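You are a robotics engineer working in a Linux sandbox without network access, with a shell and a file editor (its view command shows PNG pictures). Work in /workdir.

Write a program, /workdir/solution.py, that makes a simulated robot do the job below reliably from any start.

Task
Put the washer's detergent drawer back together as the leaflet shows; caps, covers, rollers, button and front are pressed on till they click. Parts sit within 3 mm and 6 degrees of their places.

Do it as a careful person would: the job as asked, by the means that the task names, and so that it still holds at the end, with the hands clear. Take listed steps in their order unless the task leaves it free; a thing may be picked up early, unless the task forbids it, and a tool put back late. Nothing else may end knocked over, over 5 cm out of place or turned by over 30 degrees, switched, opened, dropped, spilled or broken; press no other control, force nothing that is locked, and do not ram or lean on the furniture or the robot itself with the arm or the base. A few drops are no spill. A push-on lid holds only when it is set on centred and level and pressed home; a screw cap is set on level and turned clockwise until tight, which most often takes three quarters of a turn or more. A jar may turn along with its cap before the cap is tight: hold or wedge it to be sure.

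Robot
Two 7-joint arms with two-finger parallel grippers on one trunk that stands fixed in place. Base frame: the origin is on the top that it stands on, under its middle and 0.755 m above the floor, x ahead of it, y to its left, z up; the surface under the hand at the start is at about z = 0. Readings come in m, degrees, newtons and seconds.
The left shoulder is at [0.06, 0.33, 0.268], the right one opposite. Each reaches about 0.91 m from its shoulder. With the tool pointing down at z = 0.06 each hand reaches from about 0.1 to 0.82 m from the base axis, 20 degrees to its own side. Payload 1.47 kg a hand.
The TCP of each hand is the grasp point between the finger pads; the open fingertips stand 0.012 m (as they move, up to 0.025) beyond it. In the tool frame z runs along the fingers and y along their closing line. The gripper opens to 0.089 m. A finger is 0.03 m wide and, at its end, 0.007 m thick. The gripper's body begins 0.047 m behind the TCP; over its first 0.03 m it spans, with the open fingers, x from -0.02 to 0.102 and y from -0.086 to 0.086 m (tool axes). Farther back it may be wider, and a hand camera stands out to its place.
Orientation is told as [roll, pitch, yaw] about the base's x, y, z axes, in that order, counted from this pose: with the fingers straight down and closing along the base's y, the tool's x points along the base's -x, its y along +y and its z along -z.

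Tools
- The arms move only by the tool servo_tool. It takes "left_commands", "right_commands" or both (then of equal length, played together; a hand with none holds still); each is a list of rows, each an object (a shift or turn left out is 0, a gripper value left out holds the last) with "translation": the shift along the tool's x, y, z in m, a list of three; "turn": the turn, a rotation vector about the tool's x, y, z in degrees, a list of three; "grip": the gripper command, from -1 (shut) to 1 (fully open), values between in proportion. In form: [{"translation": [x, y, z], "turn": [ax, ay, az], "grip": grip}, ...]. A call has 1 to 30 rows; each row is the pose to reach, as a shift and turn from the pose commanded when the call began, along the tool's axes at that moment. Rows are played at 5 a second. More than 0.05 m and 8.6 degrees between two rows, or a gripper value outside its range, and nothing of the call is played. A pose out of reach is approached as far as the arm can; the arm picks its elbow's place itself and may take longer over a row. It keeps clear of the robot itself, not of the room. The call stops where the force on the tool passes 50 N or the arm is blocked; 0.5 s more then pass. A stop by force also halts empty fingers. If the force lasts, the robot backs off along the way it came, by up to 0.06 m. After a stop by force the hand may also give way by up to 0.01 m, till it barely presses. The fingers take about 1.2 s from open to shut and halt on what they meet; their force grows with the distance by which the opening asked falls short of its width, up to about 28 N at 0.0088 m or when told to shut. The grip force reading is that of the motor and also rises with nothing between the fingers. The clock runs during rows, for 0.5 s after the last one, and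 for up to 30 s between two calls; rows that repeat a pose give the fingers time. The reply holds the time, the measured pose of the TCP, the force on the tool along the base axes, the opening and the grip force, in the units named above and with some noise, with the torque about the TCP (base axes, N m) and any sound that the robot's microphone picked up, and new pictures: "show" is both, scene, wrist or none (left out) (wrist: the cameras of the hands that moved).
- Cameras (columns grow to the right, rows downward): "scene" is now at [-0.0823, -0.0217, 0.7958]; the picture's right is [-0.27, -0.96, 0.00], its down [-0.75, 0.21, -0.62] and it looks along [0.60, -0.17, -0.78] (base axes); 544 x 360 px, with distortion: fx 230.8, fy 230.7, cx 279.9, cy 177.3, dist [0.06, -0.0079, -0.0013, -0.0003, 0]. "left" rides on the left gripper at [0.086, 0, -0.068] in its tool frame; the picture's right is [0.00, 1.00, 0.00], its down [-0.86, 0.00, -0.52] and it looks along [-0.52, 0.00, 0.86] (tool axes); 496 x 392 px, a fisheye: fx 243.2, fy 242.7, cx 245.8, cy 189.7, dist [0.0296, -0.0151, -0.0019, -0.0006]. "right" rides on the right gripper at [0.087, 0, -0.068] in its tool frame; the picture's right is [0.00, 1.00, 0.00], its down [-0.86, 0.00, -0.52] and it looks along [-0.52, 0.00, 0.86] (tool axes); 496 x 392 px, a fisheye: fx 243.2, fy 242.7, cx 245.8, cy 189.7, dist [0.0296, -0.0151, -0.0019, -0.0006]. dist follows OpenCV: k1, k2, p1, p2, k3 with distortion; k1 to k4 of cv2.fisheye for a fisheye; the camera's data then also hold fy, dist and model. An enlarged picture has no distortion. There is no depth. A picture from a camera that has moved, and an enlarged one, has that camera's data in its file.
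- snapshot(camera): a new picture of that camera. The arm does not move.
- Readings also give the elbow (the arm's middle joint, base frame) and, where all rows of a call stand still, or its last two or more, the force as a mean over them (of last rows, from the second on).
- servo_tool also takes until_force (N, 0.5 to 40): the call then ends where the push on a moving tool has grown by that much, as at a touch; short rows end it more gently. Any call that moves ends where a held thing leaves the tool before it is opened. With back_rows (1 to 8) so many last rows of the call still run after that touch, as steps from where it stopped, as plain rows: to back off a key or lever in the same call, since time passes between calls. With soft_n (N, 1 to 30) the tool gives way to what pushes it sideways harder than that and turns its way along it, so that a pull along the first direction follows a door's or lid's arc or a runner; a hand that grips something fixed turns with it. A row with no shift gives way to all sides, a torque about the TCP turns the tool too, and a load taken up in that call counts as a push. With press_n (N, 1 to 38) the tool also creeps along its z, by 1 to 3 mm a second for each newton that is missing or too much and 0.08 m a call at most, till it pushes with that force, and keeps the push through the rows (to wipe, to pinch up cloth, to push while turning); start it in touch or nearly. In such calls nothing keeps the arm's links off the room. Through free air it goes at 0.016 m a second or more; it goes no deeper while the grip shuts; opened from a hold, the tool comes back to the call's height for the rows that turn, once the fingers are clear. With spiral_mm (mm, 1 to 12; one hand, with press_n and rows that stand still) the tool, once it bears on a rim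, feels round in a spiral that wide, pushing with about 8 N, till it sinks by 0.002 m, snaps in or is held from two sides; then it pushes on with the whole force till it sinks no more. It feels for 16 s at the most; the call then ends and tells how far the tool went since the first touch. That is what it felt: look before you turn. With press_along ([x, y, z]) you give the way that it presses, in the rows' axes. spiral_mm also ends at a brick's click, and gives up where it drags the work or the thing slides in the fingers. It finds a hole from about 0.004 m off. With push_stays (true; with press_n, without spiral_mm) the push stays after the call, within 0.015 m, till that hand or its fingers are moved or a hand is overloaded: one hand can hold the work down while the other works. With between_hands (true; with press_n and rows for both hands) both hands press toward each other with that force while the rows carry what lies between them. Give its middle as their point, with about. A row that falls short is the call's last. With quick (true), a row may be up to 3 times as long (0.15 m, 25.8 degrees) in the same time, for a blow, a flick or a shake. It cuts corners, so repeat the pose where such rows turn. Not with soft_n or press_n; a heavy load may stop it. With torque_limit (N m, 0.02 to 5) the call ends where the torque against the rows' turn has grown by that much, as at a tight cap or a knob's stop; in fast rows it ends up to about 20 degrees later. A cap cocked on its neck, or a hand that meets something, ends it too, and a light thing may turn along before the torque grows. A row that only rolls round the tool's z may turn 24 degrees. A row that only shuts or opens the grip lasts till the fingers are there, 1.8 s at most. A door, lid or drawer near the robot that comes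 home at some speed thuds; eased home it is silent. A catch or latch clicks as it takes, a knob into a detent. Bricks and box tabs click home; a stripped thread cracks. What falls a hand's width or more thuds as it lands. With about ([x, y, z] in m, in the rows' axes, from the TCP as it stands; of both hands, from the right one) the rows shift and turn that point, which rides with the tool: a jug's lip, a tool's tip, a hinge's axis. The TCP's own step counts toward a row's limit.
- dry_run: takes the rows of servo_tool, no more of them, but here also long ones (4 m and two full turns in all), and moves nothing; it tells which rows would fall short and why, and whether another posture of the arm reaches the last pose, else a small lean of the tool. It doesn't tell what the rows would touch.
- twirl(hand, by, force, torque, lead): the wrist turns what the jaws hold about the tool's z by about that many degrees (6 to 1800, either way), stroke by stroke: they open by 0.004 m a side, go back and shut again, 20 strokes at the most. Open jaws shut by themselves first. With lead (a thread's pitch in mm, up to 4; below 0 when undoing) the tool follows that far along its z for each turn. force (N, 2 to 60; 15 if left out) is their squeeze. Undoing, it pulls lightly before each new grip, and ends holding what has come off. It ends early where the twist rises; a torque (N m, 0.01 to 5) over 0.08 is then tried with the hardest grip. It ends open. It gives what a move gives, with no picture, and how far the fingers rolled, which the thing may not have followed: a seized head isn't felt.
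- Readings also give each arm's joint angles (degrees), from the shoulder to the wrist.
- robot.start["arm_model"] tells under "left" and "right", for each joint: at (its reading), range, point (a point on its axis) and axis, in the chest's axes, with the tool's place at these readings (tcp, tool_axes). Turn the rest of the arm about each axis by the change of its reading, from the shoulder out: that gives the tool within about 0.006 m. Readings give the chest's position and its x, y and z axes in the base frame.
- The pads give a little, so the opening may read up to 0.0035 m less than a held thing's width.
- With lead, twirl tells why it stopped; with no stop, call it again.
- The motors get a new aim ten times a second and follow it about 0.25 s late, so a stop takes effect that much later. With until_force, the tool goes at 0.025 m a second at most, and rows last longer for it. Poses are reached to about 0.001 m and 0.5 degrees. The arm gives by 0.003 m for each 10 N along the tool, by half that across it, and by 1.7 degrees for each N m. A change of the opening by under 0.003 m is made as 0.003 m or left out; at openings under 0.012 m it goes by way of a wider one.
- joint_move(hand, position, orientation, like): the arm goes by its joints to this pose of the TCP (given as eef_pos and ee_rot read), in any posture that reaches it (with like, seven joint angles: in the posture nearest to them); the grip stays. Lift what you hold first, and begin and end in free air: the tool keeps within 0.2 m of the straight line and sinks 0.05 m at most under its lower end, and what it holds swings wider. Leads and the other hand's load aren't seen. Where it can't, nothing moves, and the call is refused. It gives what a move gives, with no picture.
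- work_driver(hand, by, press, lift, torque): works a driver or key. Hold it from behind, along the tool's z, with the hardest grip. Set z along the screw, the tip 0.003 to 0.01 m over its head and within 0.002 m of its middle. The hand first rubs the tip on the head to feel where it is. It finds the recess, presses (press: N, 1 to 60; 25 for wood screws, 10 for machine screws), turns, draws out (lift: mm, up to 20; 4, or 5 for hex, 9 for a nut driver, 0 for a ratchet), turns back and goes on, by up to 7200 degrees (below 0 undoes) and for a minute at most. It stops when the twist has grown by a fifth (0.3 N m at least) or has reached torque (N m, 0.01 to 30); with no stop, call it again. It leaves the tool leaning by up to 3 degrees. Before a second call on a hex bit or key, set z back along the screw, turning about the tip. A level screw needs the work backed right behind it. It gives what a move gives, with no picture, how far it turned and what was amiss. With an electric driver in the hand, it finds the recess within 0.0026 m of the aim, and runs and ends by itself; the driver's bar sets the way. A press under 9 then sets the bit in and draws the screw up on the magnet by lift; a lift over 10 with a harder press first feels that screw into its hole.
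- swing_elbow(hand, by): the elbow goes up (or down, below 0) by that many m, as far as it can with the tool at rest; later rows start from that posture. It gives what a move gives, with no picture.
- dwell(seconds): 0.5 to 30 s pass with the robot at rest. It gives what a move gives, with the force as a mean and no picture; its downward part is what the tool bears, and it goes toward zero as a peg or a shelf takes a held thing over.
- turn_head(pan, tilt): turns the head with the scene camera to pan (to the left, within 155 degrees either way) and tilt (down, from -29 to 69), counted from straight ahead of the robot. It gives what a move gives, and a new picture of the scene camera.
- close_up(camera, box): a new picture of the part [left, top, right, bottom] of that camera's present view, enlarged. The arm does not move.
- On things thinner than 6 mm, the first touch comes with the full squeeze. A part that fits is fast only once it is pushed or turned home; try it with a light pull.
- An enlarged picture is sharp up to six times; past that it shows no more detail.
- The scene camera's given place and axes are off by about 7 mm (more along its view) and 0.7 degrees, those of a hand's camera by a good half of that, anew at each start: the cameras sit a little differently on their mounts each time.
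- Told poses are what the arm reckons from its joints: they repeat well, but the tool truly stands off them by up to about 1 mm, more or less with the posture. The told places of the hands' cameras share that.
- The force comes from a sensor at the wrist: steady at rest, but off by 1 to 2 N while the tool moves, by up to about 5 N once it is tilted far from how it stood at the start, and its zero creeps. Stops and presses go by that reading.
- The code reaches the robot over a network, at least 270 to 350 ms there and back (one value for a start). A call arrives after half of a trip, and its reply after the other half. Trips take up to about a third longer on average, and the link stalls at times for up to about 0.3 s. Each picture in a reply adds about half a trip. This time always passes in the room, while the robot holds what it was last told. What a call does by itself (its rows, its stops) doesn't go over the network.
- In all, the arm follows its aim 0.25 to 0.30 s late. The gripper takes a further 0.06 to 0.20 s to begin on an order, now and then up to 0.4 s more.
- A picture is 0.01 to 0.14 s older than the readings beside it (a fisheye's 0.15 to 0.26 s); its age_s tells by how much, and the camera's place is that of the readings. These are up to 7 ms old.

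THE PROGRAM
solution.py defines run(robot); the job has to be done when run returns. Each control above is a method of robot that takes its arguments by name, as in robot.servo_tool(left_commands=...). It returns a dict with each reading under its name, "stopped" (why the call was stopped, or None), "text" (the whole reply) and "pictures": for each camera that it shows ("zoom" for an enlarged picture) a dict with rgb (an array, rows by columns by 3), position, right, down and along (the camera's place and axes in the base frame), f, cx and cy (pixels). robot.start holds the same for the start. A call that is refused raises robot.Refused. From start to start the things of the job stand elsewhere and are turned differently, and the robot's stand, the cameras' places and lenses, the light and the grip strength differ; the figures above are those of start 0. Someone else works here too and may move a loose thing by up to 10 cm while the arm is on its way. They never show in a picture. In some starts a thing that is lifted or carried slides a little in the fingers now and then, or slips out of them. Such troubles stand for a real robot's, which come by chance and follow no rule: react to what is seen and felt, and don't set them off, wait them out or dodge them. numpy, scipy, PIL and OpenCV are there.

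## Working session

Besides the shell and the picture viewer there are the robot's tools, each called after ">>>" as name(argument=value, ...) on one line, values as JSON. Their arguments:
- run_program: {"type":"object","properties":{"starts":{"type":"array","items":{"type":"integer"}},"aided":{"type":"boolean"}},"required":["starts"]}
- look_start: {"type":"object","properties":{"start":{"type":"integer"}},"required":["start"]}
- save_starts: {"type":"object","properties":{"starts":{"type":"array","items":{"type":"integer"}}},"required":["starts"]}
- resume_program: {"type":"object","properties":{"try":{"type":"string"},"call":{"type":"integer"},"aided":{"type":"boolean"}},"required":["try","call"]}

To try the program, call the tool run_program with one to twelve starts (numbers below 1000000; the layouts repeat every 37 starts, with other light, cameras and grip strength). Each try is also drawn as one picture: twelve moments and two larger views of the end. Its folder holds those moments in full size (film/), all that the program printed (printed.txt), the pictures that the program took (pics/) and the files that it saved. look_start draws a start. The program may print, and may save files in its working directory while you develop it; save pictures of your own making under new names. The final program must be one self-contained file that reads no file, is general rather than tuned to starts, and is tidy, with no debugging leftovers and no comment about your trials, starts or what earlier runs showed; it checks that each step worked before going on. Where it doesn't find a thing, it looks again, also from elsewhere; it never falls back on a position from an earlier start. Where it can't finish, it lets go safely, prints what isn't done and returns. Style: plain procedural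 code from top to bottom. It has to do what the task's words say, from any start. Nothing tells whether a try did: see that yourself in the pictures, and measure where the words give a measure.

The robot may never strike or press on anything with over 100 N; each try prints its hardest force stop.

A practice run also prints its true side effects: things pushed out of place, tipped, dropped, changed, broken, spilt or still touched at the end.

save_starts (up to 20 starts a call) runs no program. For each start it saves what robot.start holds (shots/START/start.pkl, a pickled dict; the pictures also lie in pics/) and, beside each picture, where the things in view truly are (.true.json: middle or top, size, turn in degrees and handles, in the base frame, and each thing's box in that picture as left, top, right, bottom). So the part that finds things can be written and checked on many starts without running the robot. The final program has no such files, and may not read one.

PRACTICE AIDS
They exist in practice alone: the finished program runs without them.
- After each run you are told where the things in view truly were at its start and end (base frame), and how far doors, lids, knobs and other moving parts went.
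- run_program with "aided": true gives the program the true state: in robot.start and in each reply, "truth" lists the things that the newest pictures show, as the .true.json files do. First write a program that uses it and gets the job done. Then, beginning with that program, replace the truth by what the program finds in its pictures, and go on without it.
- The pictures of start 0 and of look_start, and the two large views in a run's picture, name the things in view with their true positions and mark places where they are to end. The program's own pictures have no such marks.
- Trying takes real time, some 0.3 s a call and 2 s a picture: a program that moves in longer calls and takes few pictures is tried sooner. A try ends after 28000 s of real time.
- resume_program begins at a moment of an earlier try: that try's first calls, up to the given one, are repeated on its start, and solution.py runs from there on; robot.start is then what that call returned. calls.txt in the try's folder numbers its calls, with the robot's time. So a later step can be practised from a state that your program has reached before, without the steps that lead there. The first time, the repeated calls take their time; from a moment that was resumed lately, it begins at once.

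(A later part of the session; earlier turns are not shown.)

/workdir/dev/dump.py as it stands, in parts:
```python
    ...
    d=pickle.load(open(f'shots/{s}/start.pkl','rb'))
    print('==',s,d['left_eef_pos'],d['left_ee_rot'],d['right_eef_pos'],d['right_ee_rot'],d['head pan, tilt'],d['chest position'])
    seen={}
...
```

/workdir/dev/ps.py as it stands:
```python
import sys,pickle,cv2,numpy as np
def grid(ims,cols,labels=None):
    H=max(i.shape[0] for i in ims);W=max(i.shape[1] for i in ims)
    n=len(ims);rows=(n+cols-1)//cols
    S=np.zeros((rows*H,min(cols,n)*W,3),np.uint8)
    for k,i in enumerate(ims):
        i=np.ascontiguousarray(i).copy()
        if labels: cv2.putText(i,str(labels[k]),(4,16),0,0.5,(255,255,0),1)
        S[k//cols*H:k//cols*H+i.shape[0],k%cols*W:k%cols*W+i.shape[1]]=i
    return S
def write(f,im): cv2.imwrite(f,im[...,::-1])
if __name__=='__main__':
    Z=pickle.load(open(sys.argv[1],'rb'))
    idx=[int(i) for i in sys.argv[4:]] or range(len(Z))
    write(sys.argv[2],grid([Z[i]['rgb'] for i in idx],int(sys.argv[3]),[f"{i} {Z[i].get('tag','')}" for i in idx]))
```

View /workdir/dev/a.png

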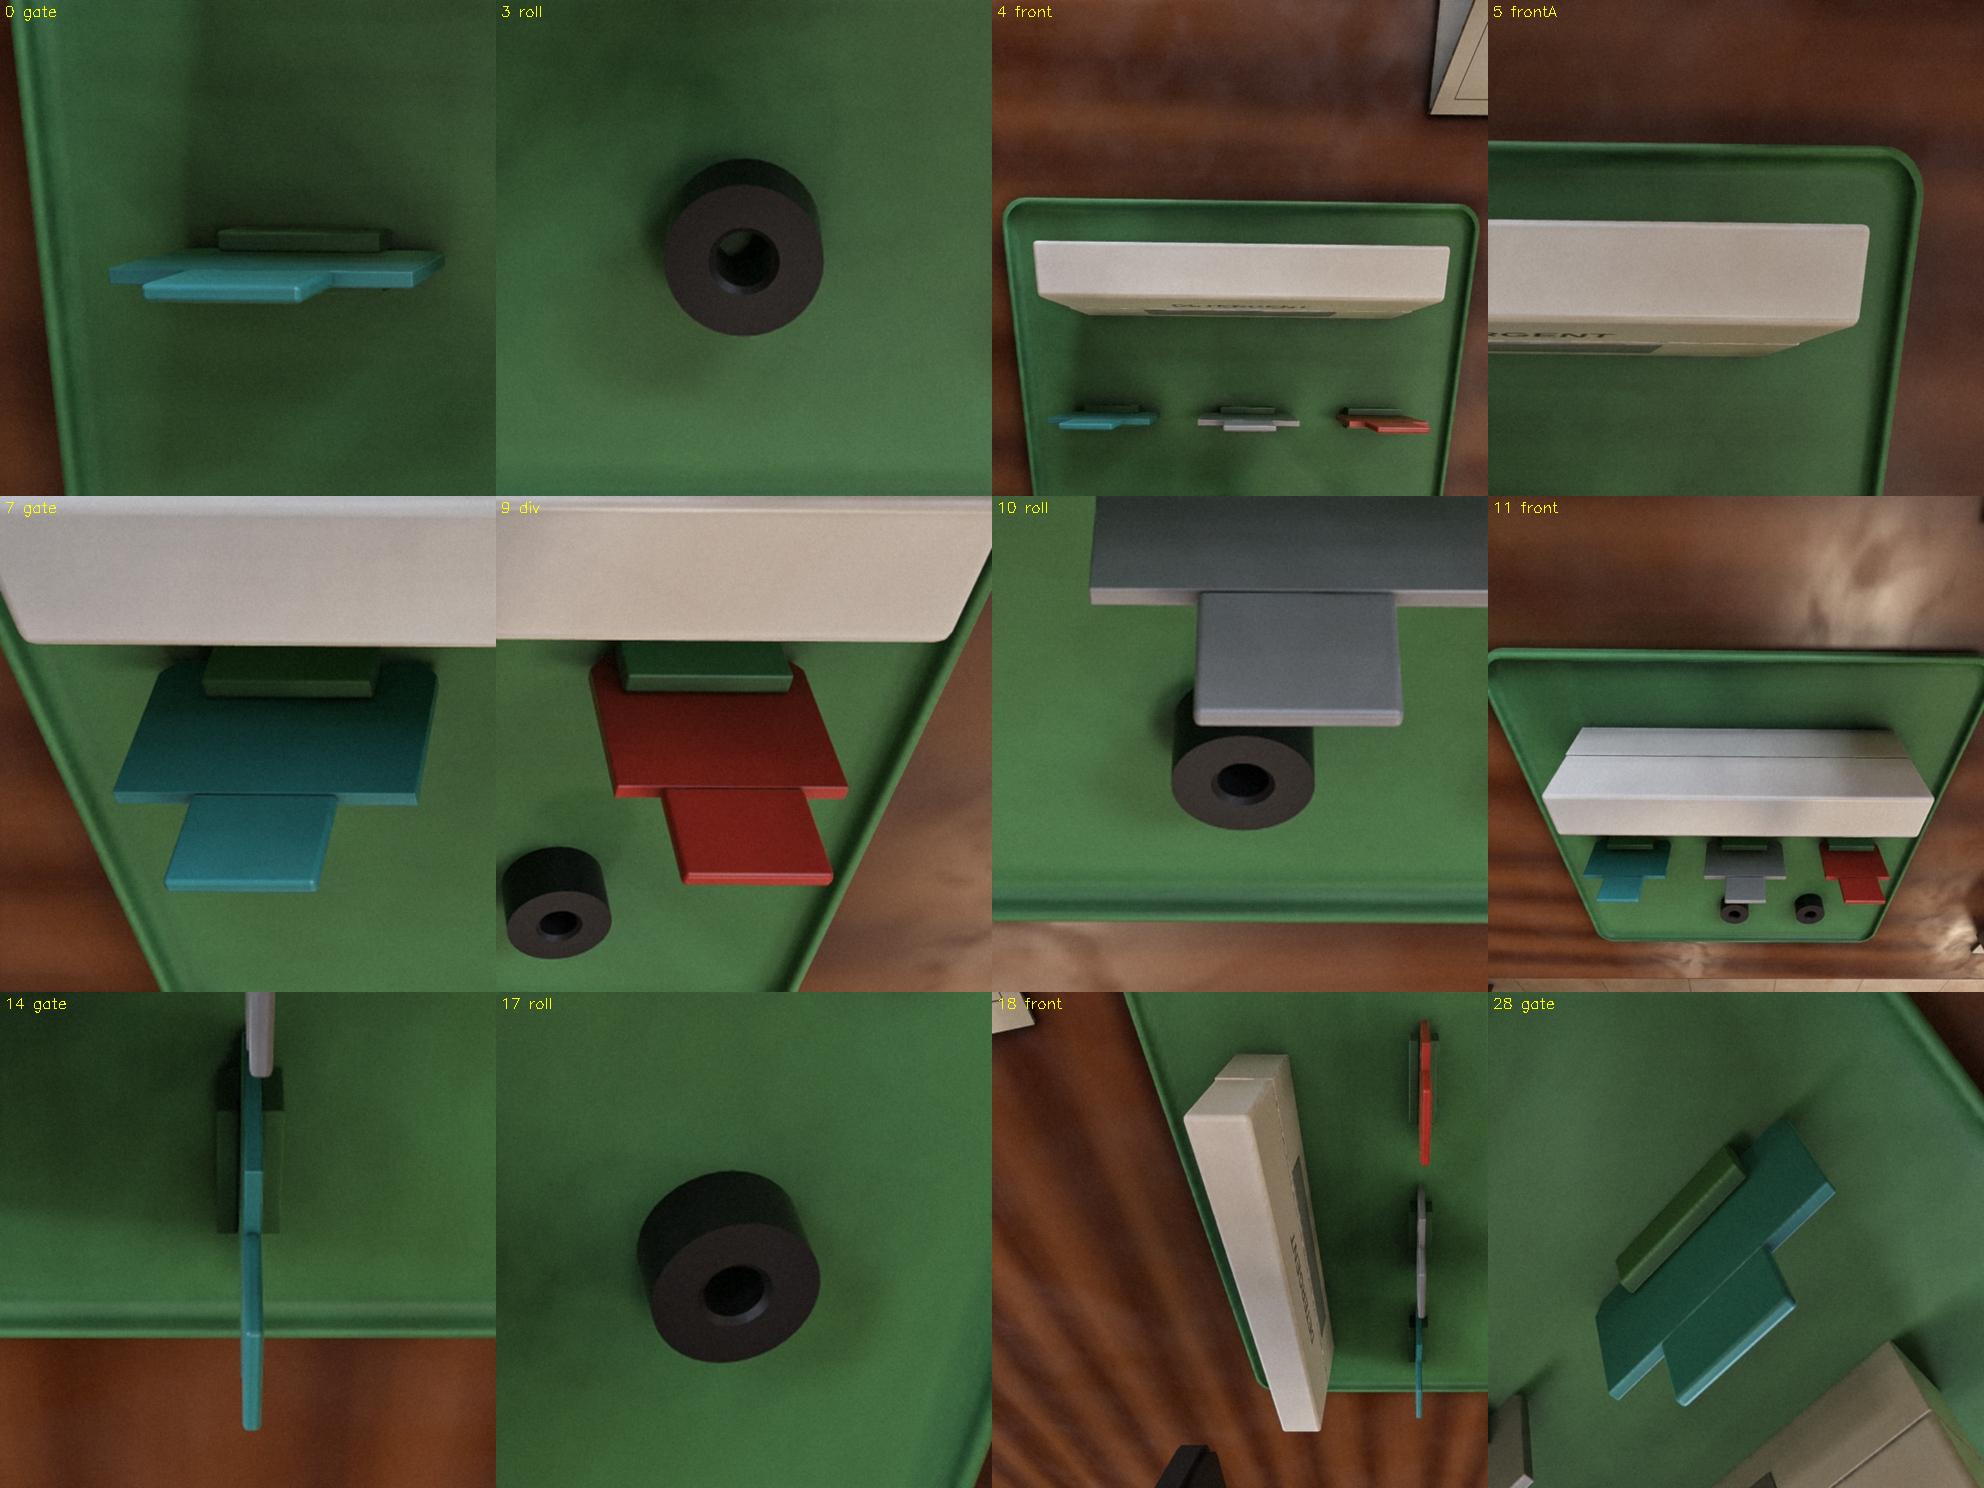

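View /workdir/dev/b.png

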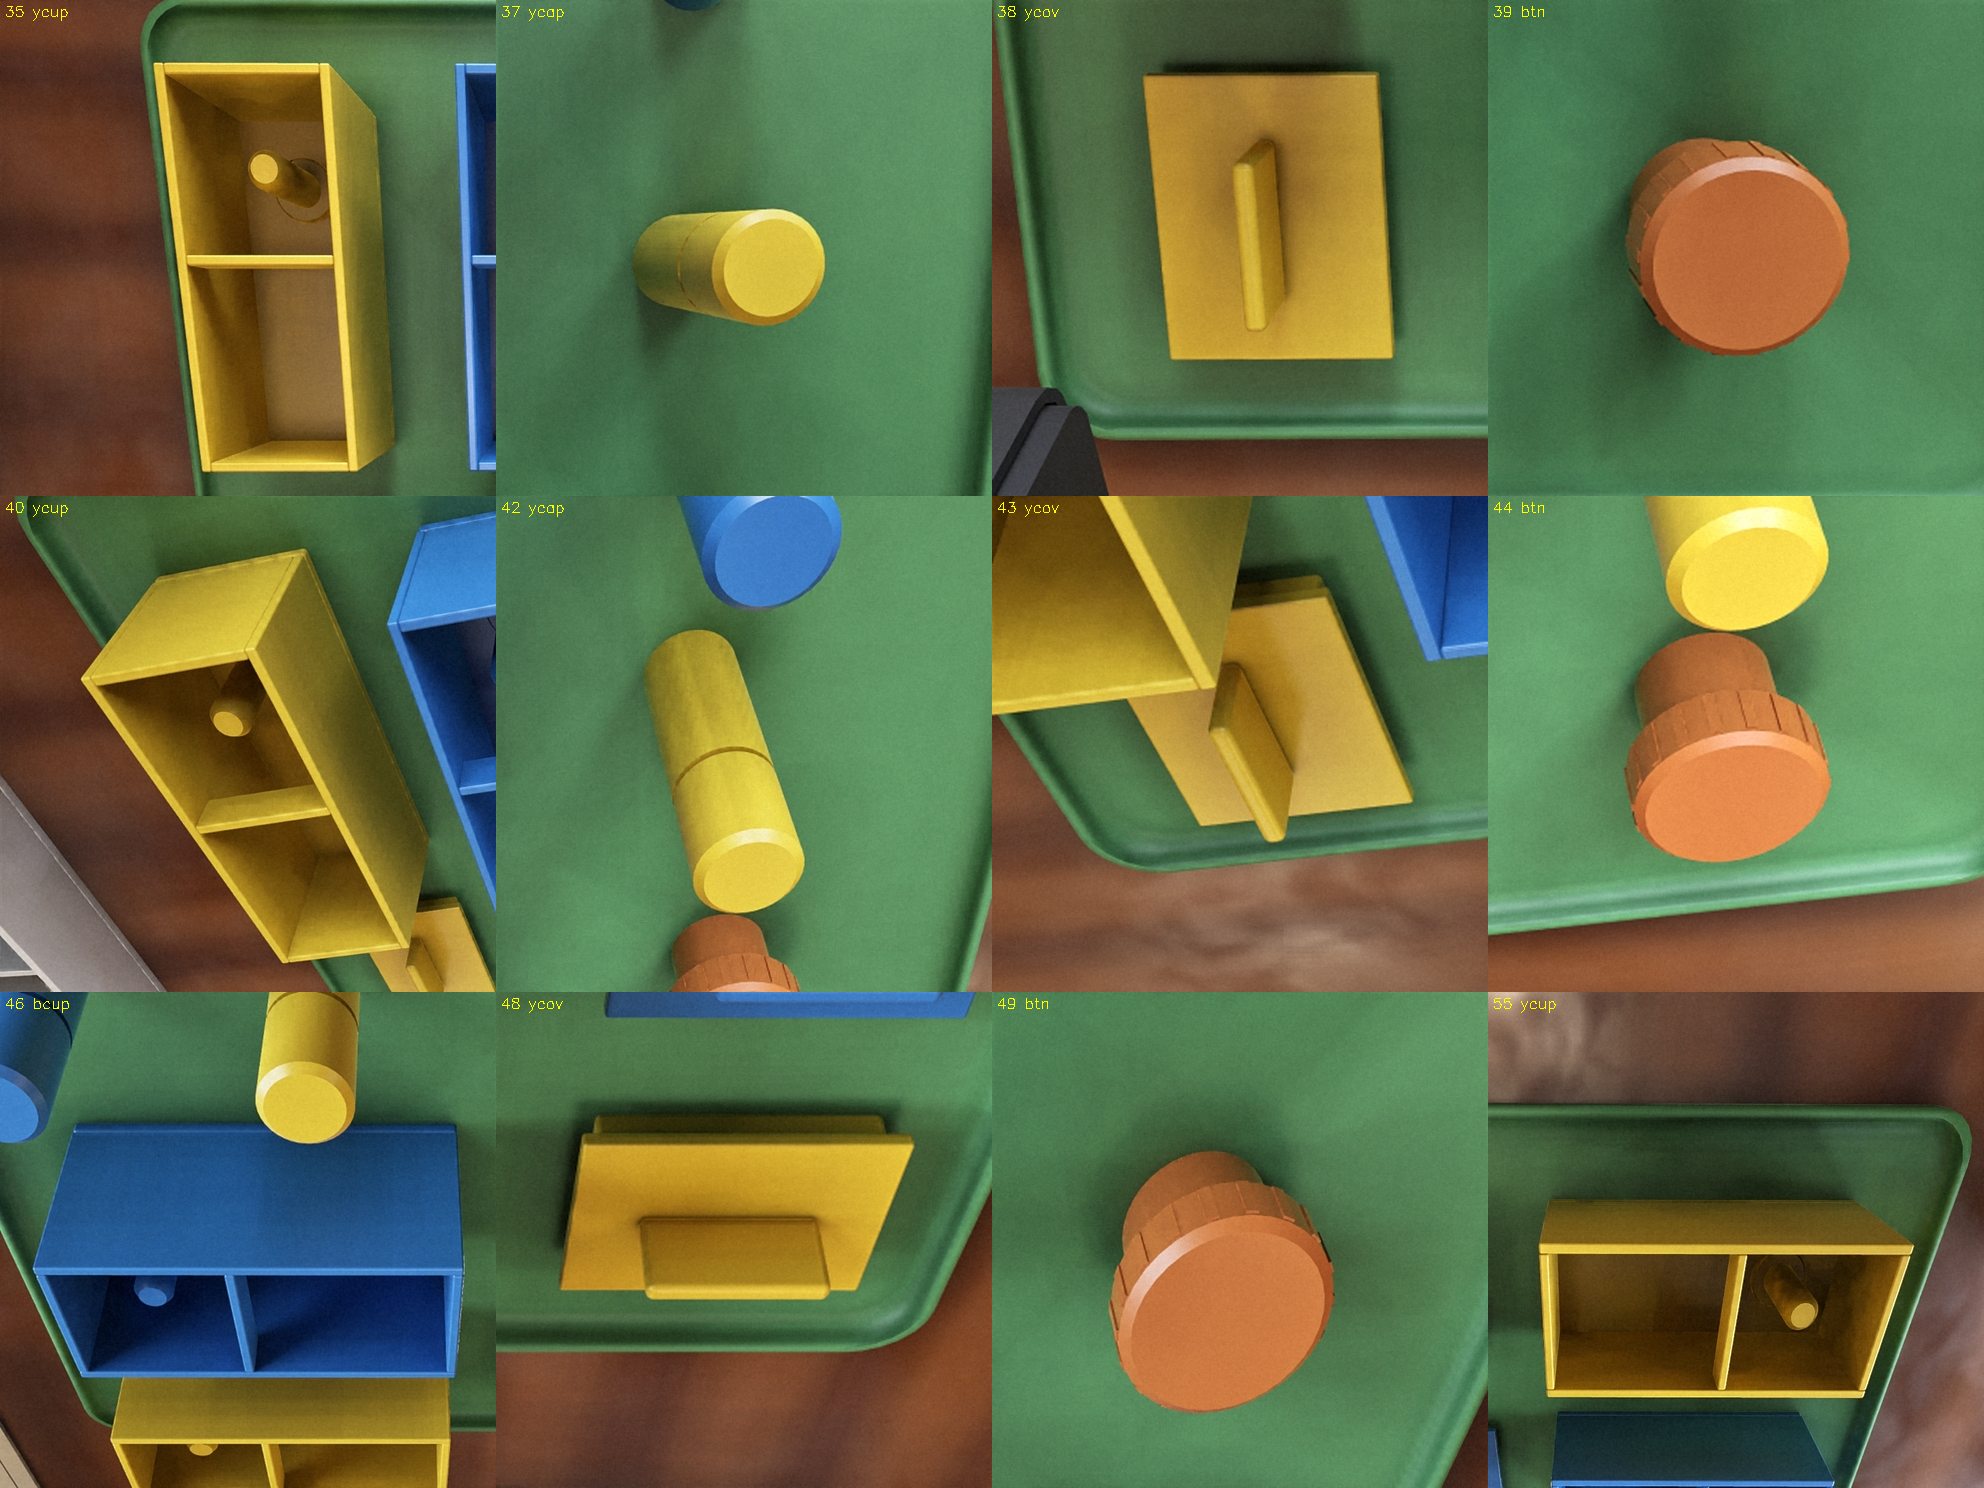

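```bash
cd /workdir; cat > dev/rect.py <<'E'
import numpy as np,cv2,pickle
from ps import *
def cam(z):
    return np.array(z['position']),np.c_[z['right'],z['down'],z['along']]
def rect(z,o,ea,eb,ra,rb,ppm=5,c=None,R=None,gridmm=10):
    """plane through o spanned by ea (to the right), eb (up); ranges in mm"""
    if c is None: c,R=cam(z)
    a=np.arange(ra[0],ra[1],1/ppm); b=np.arange(rb[1],rb[0],-1/ppm)
    A,B=np.meshgrid(a,b)
    P=np.array(o)+(A[...,None]*np.array(ea)+B[...,None]*np.array(eb))/1000
    q=(P-c)@R
    mx=(z['cx']+z['f']*q[...,0]/q[...,2]).astype(np.float32); my=(z['cy']+z['f']*q[...,1]/q[...,2]).astype(np.float32)
    im=cv2.remap(z['rgb'],mx,my,cv2.INTER_CUBIC)
    im=np.clip(im.astype(float)*1.3,0,255).astype(np.uint8)
    ov=im.copy()
    for g in range(int(np.ceil(ra[0]/gridmm))*gridmm,int(ra[1]),gridmm):
        x=int(round((g-ra[0])*ppm)); cv2.line(ov,(x,0),(x,im.shape[0]),(0,255,255),1); cv2.putText(im,str(g),(x+2,12),0,0.4,(255,255,0),1); cv2.putText(ov,str(g),(x+2,12),0,0.4,(255,255,0),1)
    for g in range(int(np.ceil(rb[0]/gridmm))*gridmm,int(rb[1]),gridmm):
        y=int(round((rb[1]-g)*ppm)); cv2.line(ov,(0,y),(im.shape[1],y),(0,255,255),1); cv2.putText(im,str(g),(2,y-2),0,0.4,(255,255,0),1); cv2.putText(ov,str(g),(2,y-2),0,0.4,(255,255,0),1)
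    return cv2.addWeighted(im,0.75,ov,0.25,0)
E
cd dev; python3 -c "
from rect import *
Z=pickle.load(open('../runs/004_start5/shots.pkl','rb'))
t=np.radians(-5); eu=[np.cos(t),np.sin(t),0]; ev=[-np.sin(t),np.cos(t),0]
write('a.png',rect(Z[0],[0.535,-0.137,0.047],eu,ev,(-140,140),(-90,90),5))
"
```

```text
(no output)
```

View /workdir/dev/a.png

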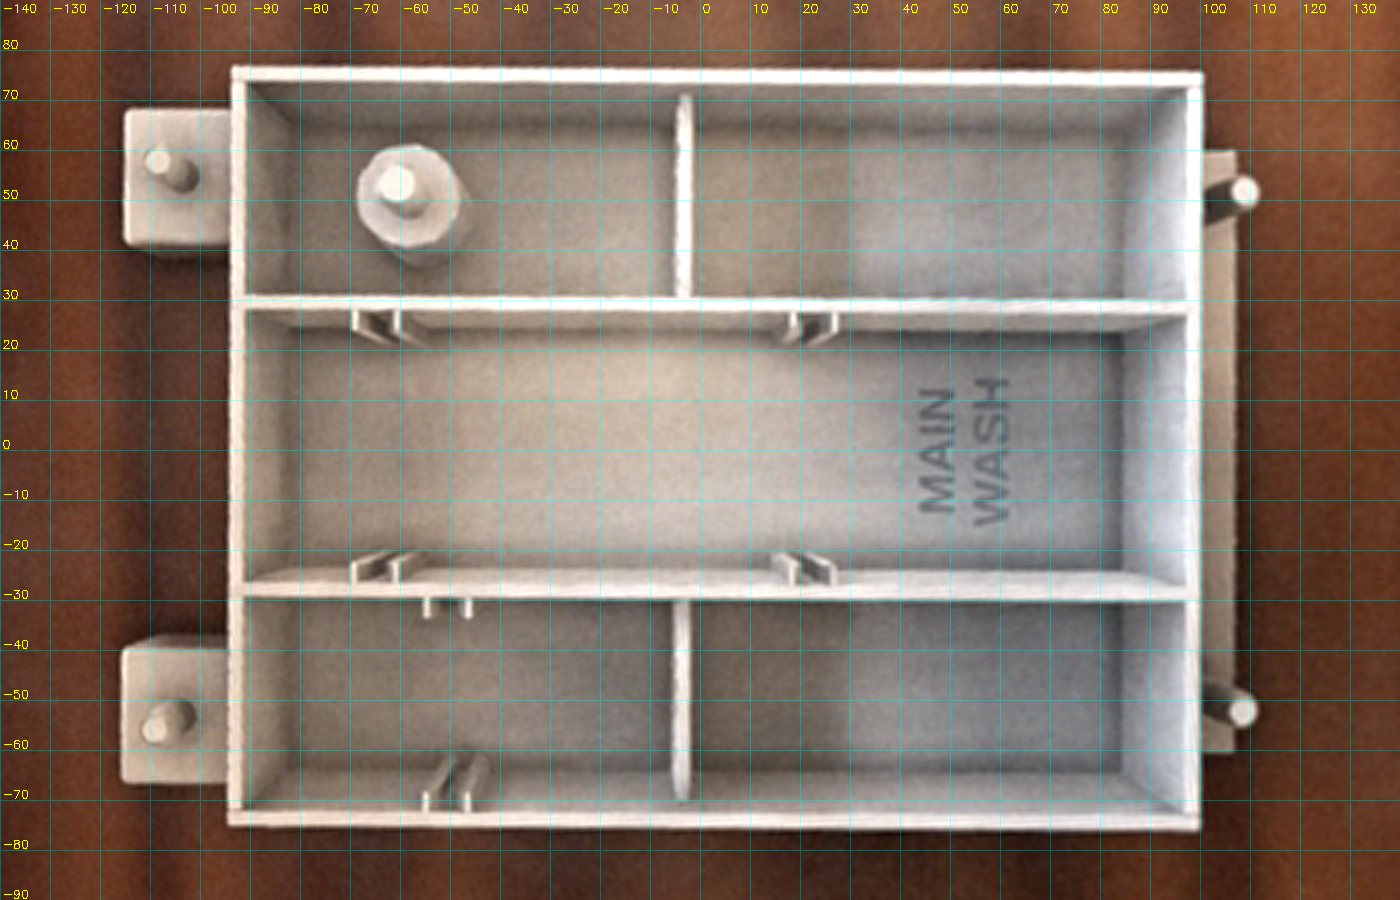

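```bash
cd /workdir/dev; cat > pfit.py <<'E'
"""parametric edge fitting, for measuring dimensions (mm)"""
import numpy as np,cv2,pickle
from scipy.spatial.transform import Rotation as Rot
from scipy.optimize import least_squares
from scipy.ndimage import map_coordinates
from ps import *
def box(x0,x1,y0,y1,z0,z1): return ('box',np.array([min(x0,x1),min(y0,y1),z0],float),np.array([max(x0,x1),max(y0,y1),z1],float))
def cyl(x,y,r,z0,z1,r1=None): return ('cyl',x,y,r,z0,z1,r if r1 is None else r1)
def inside(pr,P,e=0):
    m=np.zeros(len(P),bool)
    for p in pr:
        if p[0]=='box': m|=np.all((P>p[1]+e)&(P<p[2]-e),1)
        elif p[0]=='cyl':
            r=p[3]+(p[6]-p[3])*(P[:,2]-p[4])/(p[5]-p[4])
            m|=(np.hypot(P[:,0]-p[1],P[:,1]-p[2])<r-e)&(P[:,2]>p[4]+e)&(P[:,2]<p[5]-e)
    return m
def hidden(pr,P,c,e=0.15):
    D=c-P; m=np.zeros(len(P),bool); D=np.where(np.abs(D)<1e-9,1e-9,D)
    for p in pr:
        if p[0]=='box':
            a=(p[1]+e-P)/D;b=(p[2]-e-P)/D
            t0=np.minimum(a,b).max(1);t1=np.maximum(a,b).min(1)
        elif p[0]=='cyl':
            r=min(p[3],p[6])-e
            x=P[:,0]-p[1];y=P[:,1]-p[2];A=D[:,0]**2+D[:,1]**2;B=x*D[:,0]+y*D[:,1];C=x*x+y*y-r*r
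            s=B*B-A*C; q=np.sqrt(np.maximum(s,0))
            a=(p[4]+e-P[:,2])/D[:,2];b=(p[5]-e-P[:,2])/D[:,2]
            t0=np.maximum((-B-q)/A,np.minimum(a,b));t1=np.where(s>0,np.minimum((-B+q)/A,np.maximum(a,b)),-1)
        else: continue
        m|=(t0<t1)&(t1>0)&(t0<1)
    return m
def samples(pr,c,pr0,step=1.5):
    Ps,Ts,As,Bs,I=[],[],[],[],[]
    E=np.eye(3)
    for k,(p,p0) in enumerate(zip(pr,pr0)):
        if p[0]=='box':
            for ax in range(3):
                n=max(1,int((p0[2][ax]-p0[1][ax])/step)); t=(np.arange(n)+.5)/n
                a,b=(ax+1)%3,(ax+2)%3
                for i in (1,2):
                    for j in (1,2):
                        P=np.zeros((n,3));P[:,ax]=p[1][ax]+t*(p[2][ax]-p[1][ax]);P[:,a]=p[i][a];P[:,b]=p[j][b]
                        Ps.append(P);Ts.append(np.tile(E[ax],(n,1)));As.append(np.tile(E[a],(n,1)));Bs.append(np.tile(E[b],(n,1)));I+=[k]*n
        elif p[0] in('cyl','ring'):
            rings=[(p[3],p[4],p0[3]),(p[6],p[5],p0[6])] if p[0]=='cyl' else [(p[3],p[4],p0[3])]
            for r,z,r0 in rings:
                n=max(16,int(2*np.pi*r0/step*1.5));t=np.arange(n)*2*np.pi/n
                d=np.c_[np.cos(t),np.sin(t),0*t]
                Ps.append(np.array([p[1],p[2],z])+r*d);Ts.append(np.c_[-np.sin(t),np.cos(t),0*t]);As.append(d*0);Bs.append(d*0);I+=[k]*n
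            if p[0]=='cyl':
                n=max(1,int((p0[5]-p0[4])/step));t=(np.arange(n)+.5)/n
                g=np.arctan2(c[1]-p[2],c[0]-p[1]);w=np.arccos(min(1,p[3]/np.hypot(c[1]-p[2],c[0]-p[1])))
                for s in(-1,1):
                    r=p[3]+t*(p[6]-p[3])
                    Ps.append(np.c_[p[1]+r*np.cos(g+s*w),p[2]+r*np.sin(g+s*w),p[4]+t*(p[5]-p[4])]);Ts.append(np.tile(E[2],(n,1)));As.append(np.zeros((n,3)));Bs.append(np.zeros((n,3)));I+=[k]*n
    return np.vstack(Ps),np.vstack(Ts),np.vstack(As),np.vstack(Bs),np.array(I)
def usable(pr,c):
    P,T,A,B,I=samples(pr,c,pr)
    cnt=sum(inside(pr,P+.2*(i*A+j*B)).astype(int) for i in(-1,1) for j in(-1,1))
    isb=np.abs(A).sum(1)>0
    return np.where(isb,cnt==1,~inside(pr,P,.1))&~hidden(pr,P,c)
def camera(z,mount):
    c=np.array(z['position'])*1000;R=np.c_[z['right'],z['down'],z['along']]
    u,_,vt=np.linalg.svd(R);R=u@vt
    return c+R@mount[:3],R@Rot.from_rotvec(mount[3:6],degrees=True).as_matrix(),1+mount[6]/100
def proj(z,c,R,k,P):
    q=(P-c)@R
    return np.c_[z['cx']+z['f']*k*q[:,0]/q[:,2],z['cy']+z['f']*k*q[:,1]/q[:,2]]
def search(z,U,N,w):
    if 'sm' not in z: z['sm']=cv2.GaussianBlur(z['rgb'].astype(np.float32),(0,0),0.9)
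    s=np.arange(-w-1,w+1.01,0.5); T=np.c_[-N[:,1],N[:,0]]
    pr=0
    for o in(-3,-1.5,0,1.5,3):
        X=(U+o*T)[:,None]+s[None,:,None]*N[:,None]
        pr=pr+cv2.remap(z['sm'],X[...,0].astype(np.float32),X[...,1].astype(np.float32),cv2.INTER_LINEAR,borderMode=cv2.BORDER_REPLICATE)/5
    g=np.linalg.norm(pr[:,2:]-pr[:,:-2],axis=2); s=s[1:-1]
    pk=(g[:,1:-1]>g[:,:-2])&(g[:,1:-1]>=g[:,2:]); sc=np.where(pk,g[:,1:-1]*np.exp(-.5*(s[1:-1]/(.6*w))**2),0)
    j=sc.argmax(1)+1;i=np.arange(len(U));a,b,c=g[i,j-1],g[i,j],g[i,j+1]
    d=s[j]+.5*.5*(a-c)/np.minimum(a-2*b+c,-1e-6)
    return d,np.where(sc.max(1)>0,b,0)
def fit(views,model,par,free,prior={},widths=(10,6,4,3),out=None,minG=3.5,verbose=True):
    """par: dict with x,y,z,th, dims, m0..m6 (mount), v<k>x.. per place offsets"""
    par=dict(par)
    def setup(par,z):
        h=z['hand'][0]
        c,R,k=camera(z,np.array([par.get(f'{h}m{i}',0) for i in range(7)]))
        c=c+[par.get(f"v{z.get('place',0)}{a}",0) for a in 'xyz']
        Ro=Rot.from_euler('xyz',[par.get('rx',0),par.get('ry',0),par['th']],degrees=True).as_matrix();o=np.array([par['x'],par['y'],par['z']])
        return Ro.T@(c-o),Ro.T@R,k
    for w in widths:
        pr0=model(par);obs=[]
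        for z in views:
            c,R,k=setup(par,z);P,T,_,_,I=samples(pr0,c,pr0);ok=usable(pr0,c)
            U=proj(z,c,R,k,P);D=proj(z,c,R,k,P+T*.5)-U;L=np.linalg.norm(D,axis=1)
            mmpx=np.linalg.norm(P-c,axis=1)/z['f']
            ok&=(U.min(1)>8)&(U.max(1)<488)&(L*mmpx>.15)
            idx=np.flatnonzero(ok)
            if not len(idx): obs.append(None);continue
            N=np.c_[-D[idx,1],D[idx,0]]/L[idx,None]
            d,g=search(z,U[idx],N,w);kp=g>minG
            obs.append((idx[kp],(U[idx]+d[:,None]*N)[kp],N[kp],np.minimum(g[kp]/10,1)**.5))
        def res(v):
            q=dict(par);q.update(zip(free,v));pr=model(q);r=[];cache={}
            for z,o in zip(views,obs):
                if o is None: continue
                c,R,k=setup(q,z);key=z.get('place',id(z))
                if key not in cache: cache[key]=samples(pr,c,pr0)[0]
                r.append(((proj(z,c,R,k,cache[key][o[0]])-o[1])*o[2]).sum(1)*o[3])
            r=np.concatenate(r); r=np.sign(r)*np.sqrt(np.log1p((r/(w/5))**2))*(w/5)
            return np.r_[r,[(q[n]-m)/s for n,(m,s) in prior.items()]]
        sol=least_squares(res,[par.get(n,0) for n in free],max_nfev=8,x_scale='jac')
        par.update(zip(free,sol.x))
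        if verbose: print(w,len(sol.fun),np.sqrt(np.mean(sol.fun**2)).round(3))
    if out:
        ims=[];pr=model(par)
        for z in views:
            c,R,k=setup(par,z);P=samples(pr,c,pr)[0][usable(pr,c)];im=np.clip(z['rgb']*1.2,0,255).astype(np.uint8)
            for u in proj(z,c,R,k,P):
                if 0<=u.min() and u.max()<495: im[int(round(u[1])),int(round(u[0]))]=(255,0,255) ; im[int(round(u[1])),int(u[0])]=(255,0,255)
            ims.append(im)
        out.extend(ims)
    return par
def places(Z,start=0):
    last=None;k=start-1
    for z in Z:
        p=np.r_[z['tcp'][0]]
        if last is None or np.abs(p-last).max()>0.003: k+=1
        last=p;z['place']=k
E
cat > fit_drawer.py <<'E'
from pfit import *
Z=pickle.load(open('../runs/004_start5/shots.pkl','rb'));places(Z)
def body(p):
    L,W,H,t=p['L'],p['W'],p['H'],p['t']
    pr=[box(-L,L,-W,W,0,3),box(-L,L,W-t,W,0,H),box(-L,L,-W,-W+t,0,H),box(-L,-L+t,-W,W,0,H),box(L-t,L,-W,W,0,H)]
    for s in(-1,1): pr.append(box(-L,L,s*p['i0'],s*p['i1'],0,H))
    return pr
def full(p):
    pr=body(p);L,W,t=p['L'],p['W'],p['t']
    for s in(-1,1):
        pr+=[box(p['c0'],p['c1'],s*p['i1'],s*(W-t),0,p['cz']),box(p['b0'],-L,s*p['bv0'],s*p['bv1'],0,p['bz']),
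             cyl(p['ru'],s*p['rv'],p['rr'],p['bz'],p['rz0']),cyl(p['ru'],s*p['rv'],p['rr'],p['rz0'],p['rz1'],p['rr1']),
             cyl(p['fu'],s*p['fv'],p['fr'],p['lz'],p['fz0']),cyl(p['fu'],s*p['fv'],p['fr'],p['fz0'],p['fz1'],p['fr1'])]
        for u,v0,v1 in[(p['s1'],s*p['i0'],s*(p['i0']-p['rd'])),(p['s2'],s*p['i0'],s*(p['i0']-p['rd'])),(p['s3'],*((-p['i1'],-p['i1']-p['rd']) if s>0 else(-W+t,-W+t+p['rd'])))]:
            for e in(-1,1): pr+=[box(u+e*p['g0'],u+e*p['g2'],v0,v1,3,p['ribz0']),box(u+e*p['g1'],u+e*p['g2'],v0,v1,3,p['ribz'])]
    pr+=[box(L,p['l1'],-p['lv'],p['lv'],0,p['lz']),cyl(p['pu'],p['pv'],p['pR'],3,p['pz']),cyl(p['pu'],p['pv'],p['pr'],p['pz'],p['pz0']),cyl(p['pu'],p['pv'],p['pr'],p['pz0'],p['pz1'],p['pr1'])]
    return pr
if __name__=='__main__':
    par=dict(x=537,y=-137,z=0,th=-5,L=100,W=78,H=47,t=3,i0=28.5,i1=31.5,rm2=6)
    V=[z for i,z in enumerate(Z) if i%7==0]
    m=[f'rm{i}' for i in range(6)]
    par=fit(V,body,par,['x','y','th']+m,{k:(0,3) for k in m},widths=(16,12,8,6,4,3,2))
    print({k:round(float(v),2) for k,v in par.items()})
    vs=[f'v{k}{a}' for k in range(6) for a in 'xyz']
    out=[None]
    par=fit(Z,body,par,['x','y','th','L','t','i0','i1','rm6','W']+m+vs,{k:(0,.05) for k in vs},widths=(5,3),out=out)
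    print({k:round(float(v),2) for k,v in par.items()})
    pickle.dump(par,open('drawer_par.pkl','wb'))
    write('a.png',grid([out[1+i] for i in(0,1,2,14,28,35)],3))
E
time python3 fit_drawer.py
```

```text
16 9839 2.14
12 9932 1.718
8 9932 1.356
6 9930 1.102
4 9924 0.815
3 9882 0.636
2 9627 0.477
{'x': 537.77, 'y': -137.04, 'z': 0.0, 'th': -6.85, 'L': 100.0, 'W': 78.0, 'H': 47.0, 't': 3.0, 'i0': 28.5, 'i1': 31.5, 'rm2': -6.03, 'rm0': 4.15, 'rm1': 6.11, 'rm3': 0.89, 'rm4': -1.02, 'rm5': 1.25}
5 21369 0.849
3 22138 0.55
{'x': 537.47, 'y': -136.74, 'z': 0.0, 'th': -6.35, 'L': 104.36, 'W': 81.51, 'H': 47.0, 't': 2.99, 'i0': 29.77, 'i1': 32.54, 'rm2': -10.26, 'rm0': 1.05, 'rm1': 6.27, 'rm3': 0.66, 'rm4': -0.35, 'rm5': 1.02, 'rm6': -3.23, 'v0x': -0.11, 'v0y': -0.02, 'v0z': 0.46, 'v1x': 0.0, 'v1y': 0.36, 'v1z': -0.26, 'v2x': -0.18, 'v2y': -0.48, 'v2z': -0.07, 'v3x': 0.36, 'v3y': 0.06, 'v3z': -0.16, 'v4x': -0.03, 'v4y': -0.2, 'v4z': 0.15, 'v5x': -0.05, 'v5y': 0.28, 'v5z': 0.29}
real	0m24.420s
user	0m28.942s
sys	0m0.516s
```

View /workdir/dev/a.png

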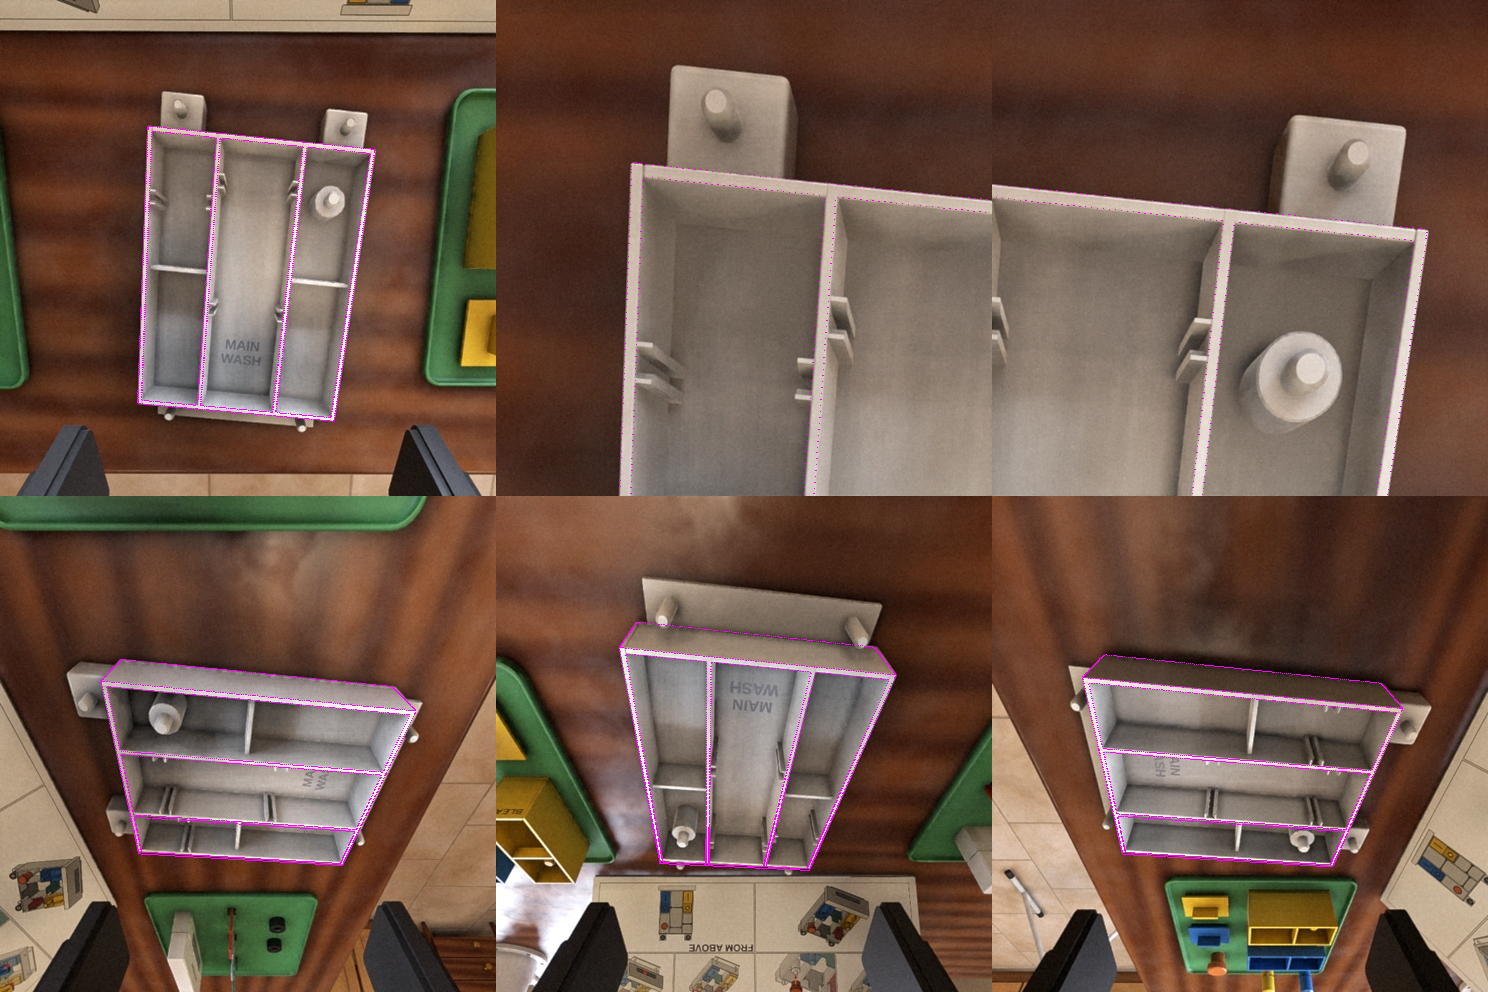

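```bash
cd /workdir/dev; cat > f2.py <<'E'
from fit_drawer import *
par=dict(x=537,y=-137,z=0,th=-5,L=100,W=78,H=40,t=3,i0=28.5,i1=31.5)
V=[z for i,z in enumerate(Z) if i%7==0]
m=[f'rm{i}' for i in range(6)]
par=fit(V,body,par,['x','y','th','H','L']+m,{k:(0,3) for k in m},widths=(12,8,6,4,3,2))
print({k:round(float(v),2) for k,v in par.items()})
vs=[f'v{k}{a}' for k in range(6) for a in 'xyz']
out=[None]
par=fit(Z,body,par,['x','y','th','L','t','i0','i1','rm6','W','H','z']+m+vs,{k:(0,.05) for k in vs},widths=(5,3,3),out=out)
print({k:round(float(v),2) for k,v in par.items()})
pickle.dump(par,open('drawer_par.pkl','wb'))
E
time python3 f2.py
```

```text
12 9871 1.584
8 9882 1.241
6 9900 0.947
4 9880 0.61
3 9868 0.422
2 9830 0.316
{'x': 537.24, 'y': -136.47, 'z': 0.0, 'th': -5.4, 'L': 100.04, 'W': 78.0, 'H': 41.49, 't': 3.0, 'i0': 28.5, 'i1': 31.5, 'rm0': -0.33, 'rm1': -1.96, 'rm2': -3.09, 'rm3': -0.26, 'rm4': 0.11, 'rm5': 0.15}
5 23167 0.542
3 22957 0.335
3 22943 0.334
{'x': 537.39, 'y': -136.56, 'z': 0.25, 'th': -5.27, 'L': 99.96, 'W': 78.11, 'H': 41.5, 't': 2.87, 'i0': 28.17, 'i1': 30.99, 'rm0': 0.01, 'rm1': -1.82, 'rm2': -3.63, 'rm3': -0.25, 'rm4': 0.06, 'rm5': -0.01, 'rm6': 0.08, 'v0x': 0.06, 'v0y': -0.03, 'v0z': 0.01, 'v1x': 0.1, 'v1y': 0.04, 'v1z': 0.01, 'v2x': -0.01, 'v2y': -0.03, 'v2z': -0.09, 'v3x': 0.02, 'v3y': 0.12, 'v3z': -0.02, 'v4x': -0.09, 'v4y': 0.04, 'v4z': 0.15, 'v5x': -0.09, 'v5y': -0.13, 'v5z': -0.06}
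real	0m31.801s
user	0m36.635s
sys	0m0.435s
```

```bash
cd /workdir/dev; cat > tri.py <<'E'
from pfit import *
def ray(z,par,u):
    h=z['hand'][0]
    c,R,k=camera(z,np.array([par.get(f'{h}m{i}',0) for i in range(7)]))
    c=c+[par.get(f"v{z.get('place',0)}{a}",0) for a in 'xyz']
    Ro=Rot.from_euler('z',par['th'],degrees=True).as_matrix();o=np.array([par['x'],par['y'],par['z']])
    d=R@[(u[0]-z['cx'])/z['f']/k,(u[1]-z['cy'])/z['f']/k,1]
    return Ro.T@(c-o),Ro.T@d/np.linalg.norm(d)
def tri(par,*obs):
    A=0;b=0;rs=[ray(z,par,u) for z,u in obs]
    for c,d in rs: M=np.eye(3)-np.outer(d,d);A=A+M;b=b+M@c
    p=np.linalg.solve(A,b); return p.round(1),[round(float(np.linalg.norm(np.cross(p-c,d))),1) for c,d in rs]
def onplane(par,z,u,ax,val):
    c,d=ray(z,par,u); return (c+d*(val-c[ax])/d[ax]).round(1)
E
cat > f3.py <<'E'
from fit_drawer import *
from tri import *
par=pickle.load(open('drawer_par.pkl','rb'))
print('post top',tri(par,(Z[2],(318,368)),(Z[16],(344,262)),(Z[37],(137,376))))
print('post shoulder',tri(par,(Z[2],(307,375)),(Z[16],(355,234)),(Z[37],(130,339))))
print('rpin top',tri(par,(Z[2],(366,152)),(Z[16],(116,200)),(Z[37],(329,384))))
print('block corner',tri(par,(Z[2],(413,127)),(Z[16],(70,104)) ))
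print('block corner2',tri(par,(Z[2],(301,117)),(Z[16],(104,226)),(Z[37],(384,308)) ))
print('fpin',tri(par,(Z[33],(350,198)),(Z[19],(335,360))))
print('ledge',onplane(par,Z[33],(396,113),2,4),onplane(par,Z[33],(396,113),2,3))
print('rib',tri(par,(Z[2],(211,319)),(Z[37],(209,288))),onplane(par,Z[37],(209,288),1,28),onplane(par,Z[37],(166,285),1,28))
print('cross',onplane(par,Z[3],(107,220),1,-75),onplane(par,Z[35],(264,205),1,-75))
E
python3 f3.py
```

```text
post top (array([-65.1,  52.9,  45.2]), [0.3, 0.2, 0.2])
post shoulder (array([-65.2,  53.2,  32.3]), [0.4, 0.4, 0.1])
rpin top (array([-116.3,   59.1,   37.6]), [0.3, 0.3, 0.6])
block corner (array([-128.4,   73.3,   22.6]), [0.2, 0.2])
block corner2 (array([-128.1,   45. ,   23.3]), [0.3, 0.2, 0.3])
fpin (array([112.4, -55.1,  33.4]), [0.3, 0.3])
ledge [122.9 -70.4   4. ] [122.7 -70.8   3. ]
rib (array([-75.1,  25.9,  42.3]), [0.5, 0.5]) [-76.6  28.   39.9] [-66.7  28.   39.9]
cross [ -7.1 -75.   30.4] [ -5.6 -75.   44.4]
```

```bash
cd /workdir/dev; cat > f3.py <<'E'
from fit_drawer import *
par=pickle.load(open('drawer_par.pkl','rb'))
par.update(c0=-8,c1=-5,cz=30.5,b0=-128,bv0=45,bv1=73,bz=23,ru=-116,rv=59,rr=4,rz0=35.5,rz1=37.5,rr1=2.7,fu=112,fv=55,fr=4,fz0=31.5,fz1=33.5,fr1=2.7,lz=3,l1=123,lv=70,
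 s1=-70,s2=20,s3=-55,g0=2,g1=3.5,g2=5,rd=4,ribz0=35,ribz=40,pu=-65,pv=53,pR=11,pz=32,pr=5,pz0=43,pz1=45.2,pr1=3.6)
free='c0 c1 cz b0 bv0 bv1 bz ru rv rr rz1 rr1 fu fv fr fz1 fr1 lz l1 lv s1 s2 s3 g0 g1 g2 rd ribz pu pv pR pz pr pz1 pr1'.split()
out=[None]
par=fit(Z,full,par,free,widths=(8,5,3),out=out,minG=2.5)
print({k:round(float(par[k]),2) for k in free})
pickle.dump(par,open('drawer_par2.pkl','wb'))
write('a.png',grid([out[1+i] for i in(1,2,15,16,33,37)],3))
E
time python3 f3.py
```

```text
8 42423 1.08
5 42528 0.668
3 42019 0.415
{'c0': -8.24, 'c1': -4.71, 'cz': 29.91, 'b0': -128.69, 'bv0': 44.37, 'bv1': 73.76, 'bz': 23.12, 'ru': -116.25, 'rv': 59.11, 'rr': 3.98, 'rz1': 38.57, 'rr1': 2.48, 'fu': 112.22, 'fv': 55.07, 'fr': 4.04, 'fz1': 33.98, 'fr1': 2.51, 'lz': 4.41, 'l1': 123.25, 'lv': 70.06, 's1': -70.1, 's2': 20.01, 's3': -55.08, 'g0': 1.9, 'g1': 3.68, 'g2': 4.9, 'rd': 4.11, 'ribz': 41.76, 'pu': -65.08, 'pv': 53.05, 'pR': 11.03, 'pz': 33.12, 'pr': 5.04, 'pz1': 46.73, 'pr1': 3.5}
real	1m24.314s
user	1m27.110s
sys	0m0.395s
```

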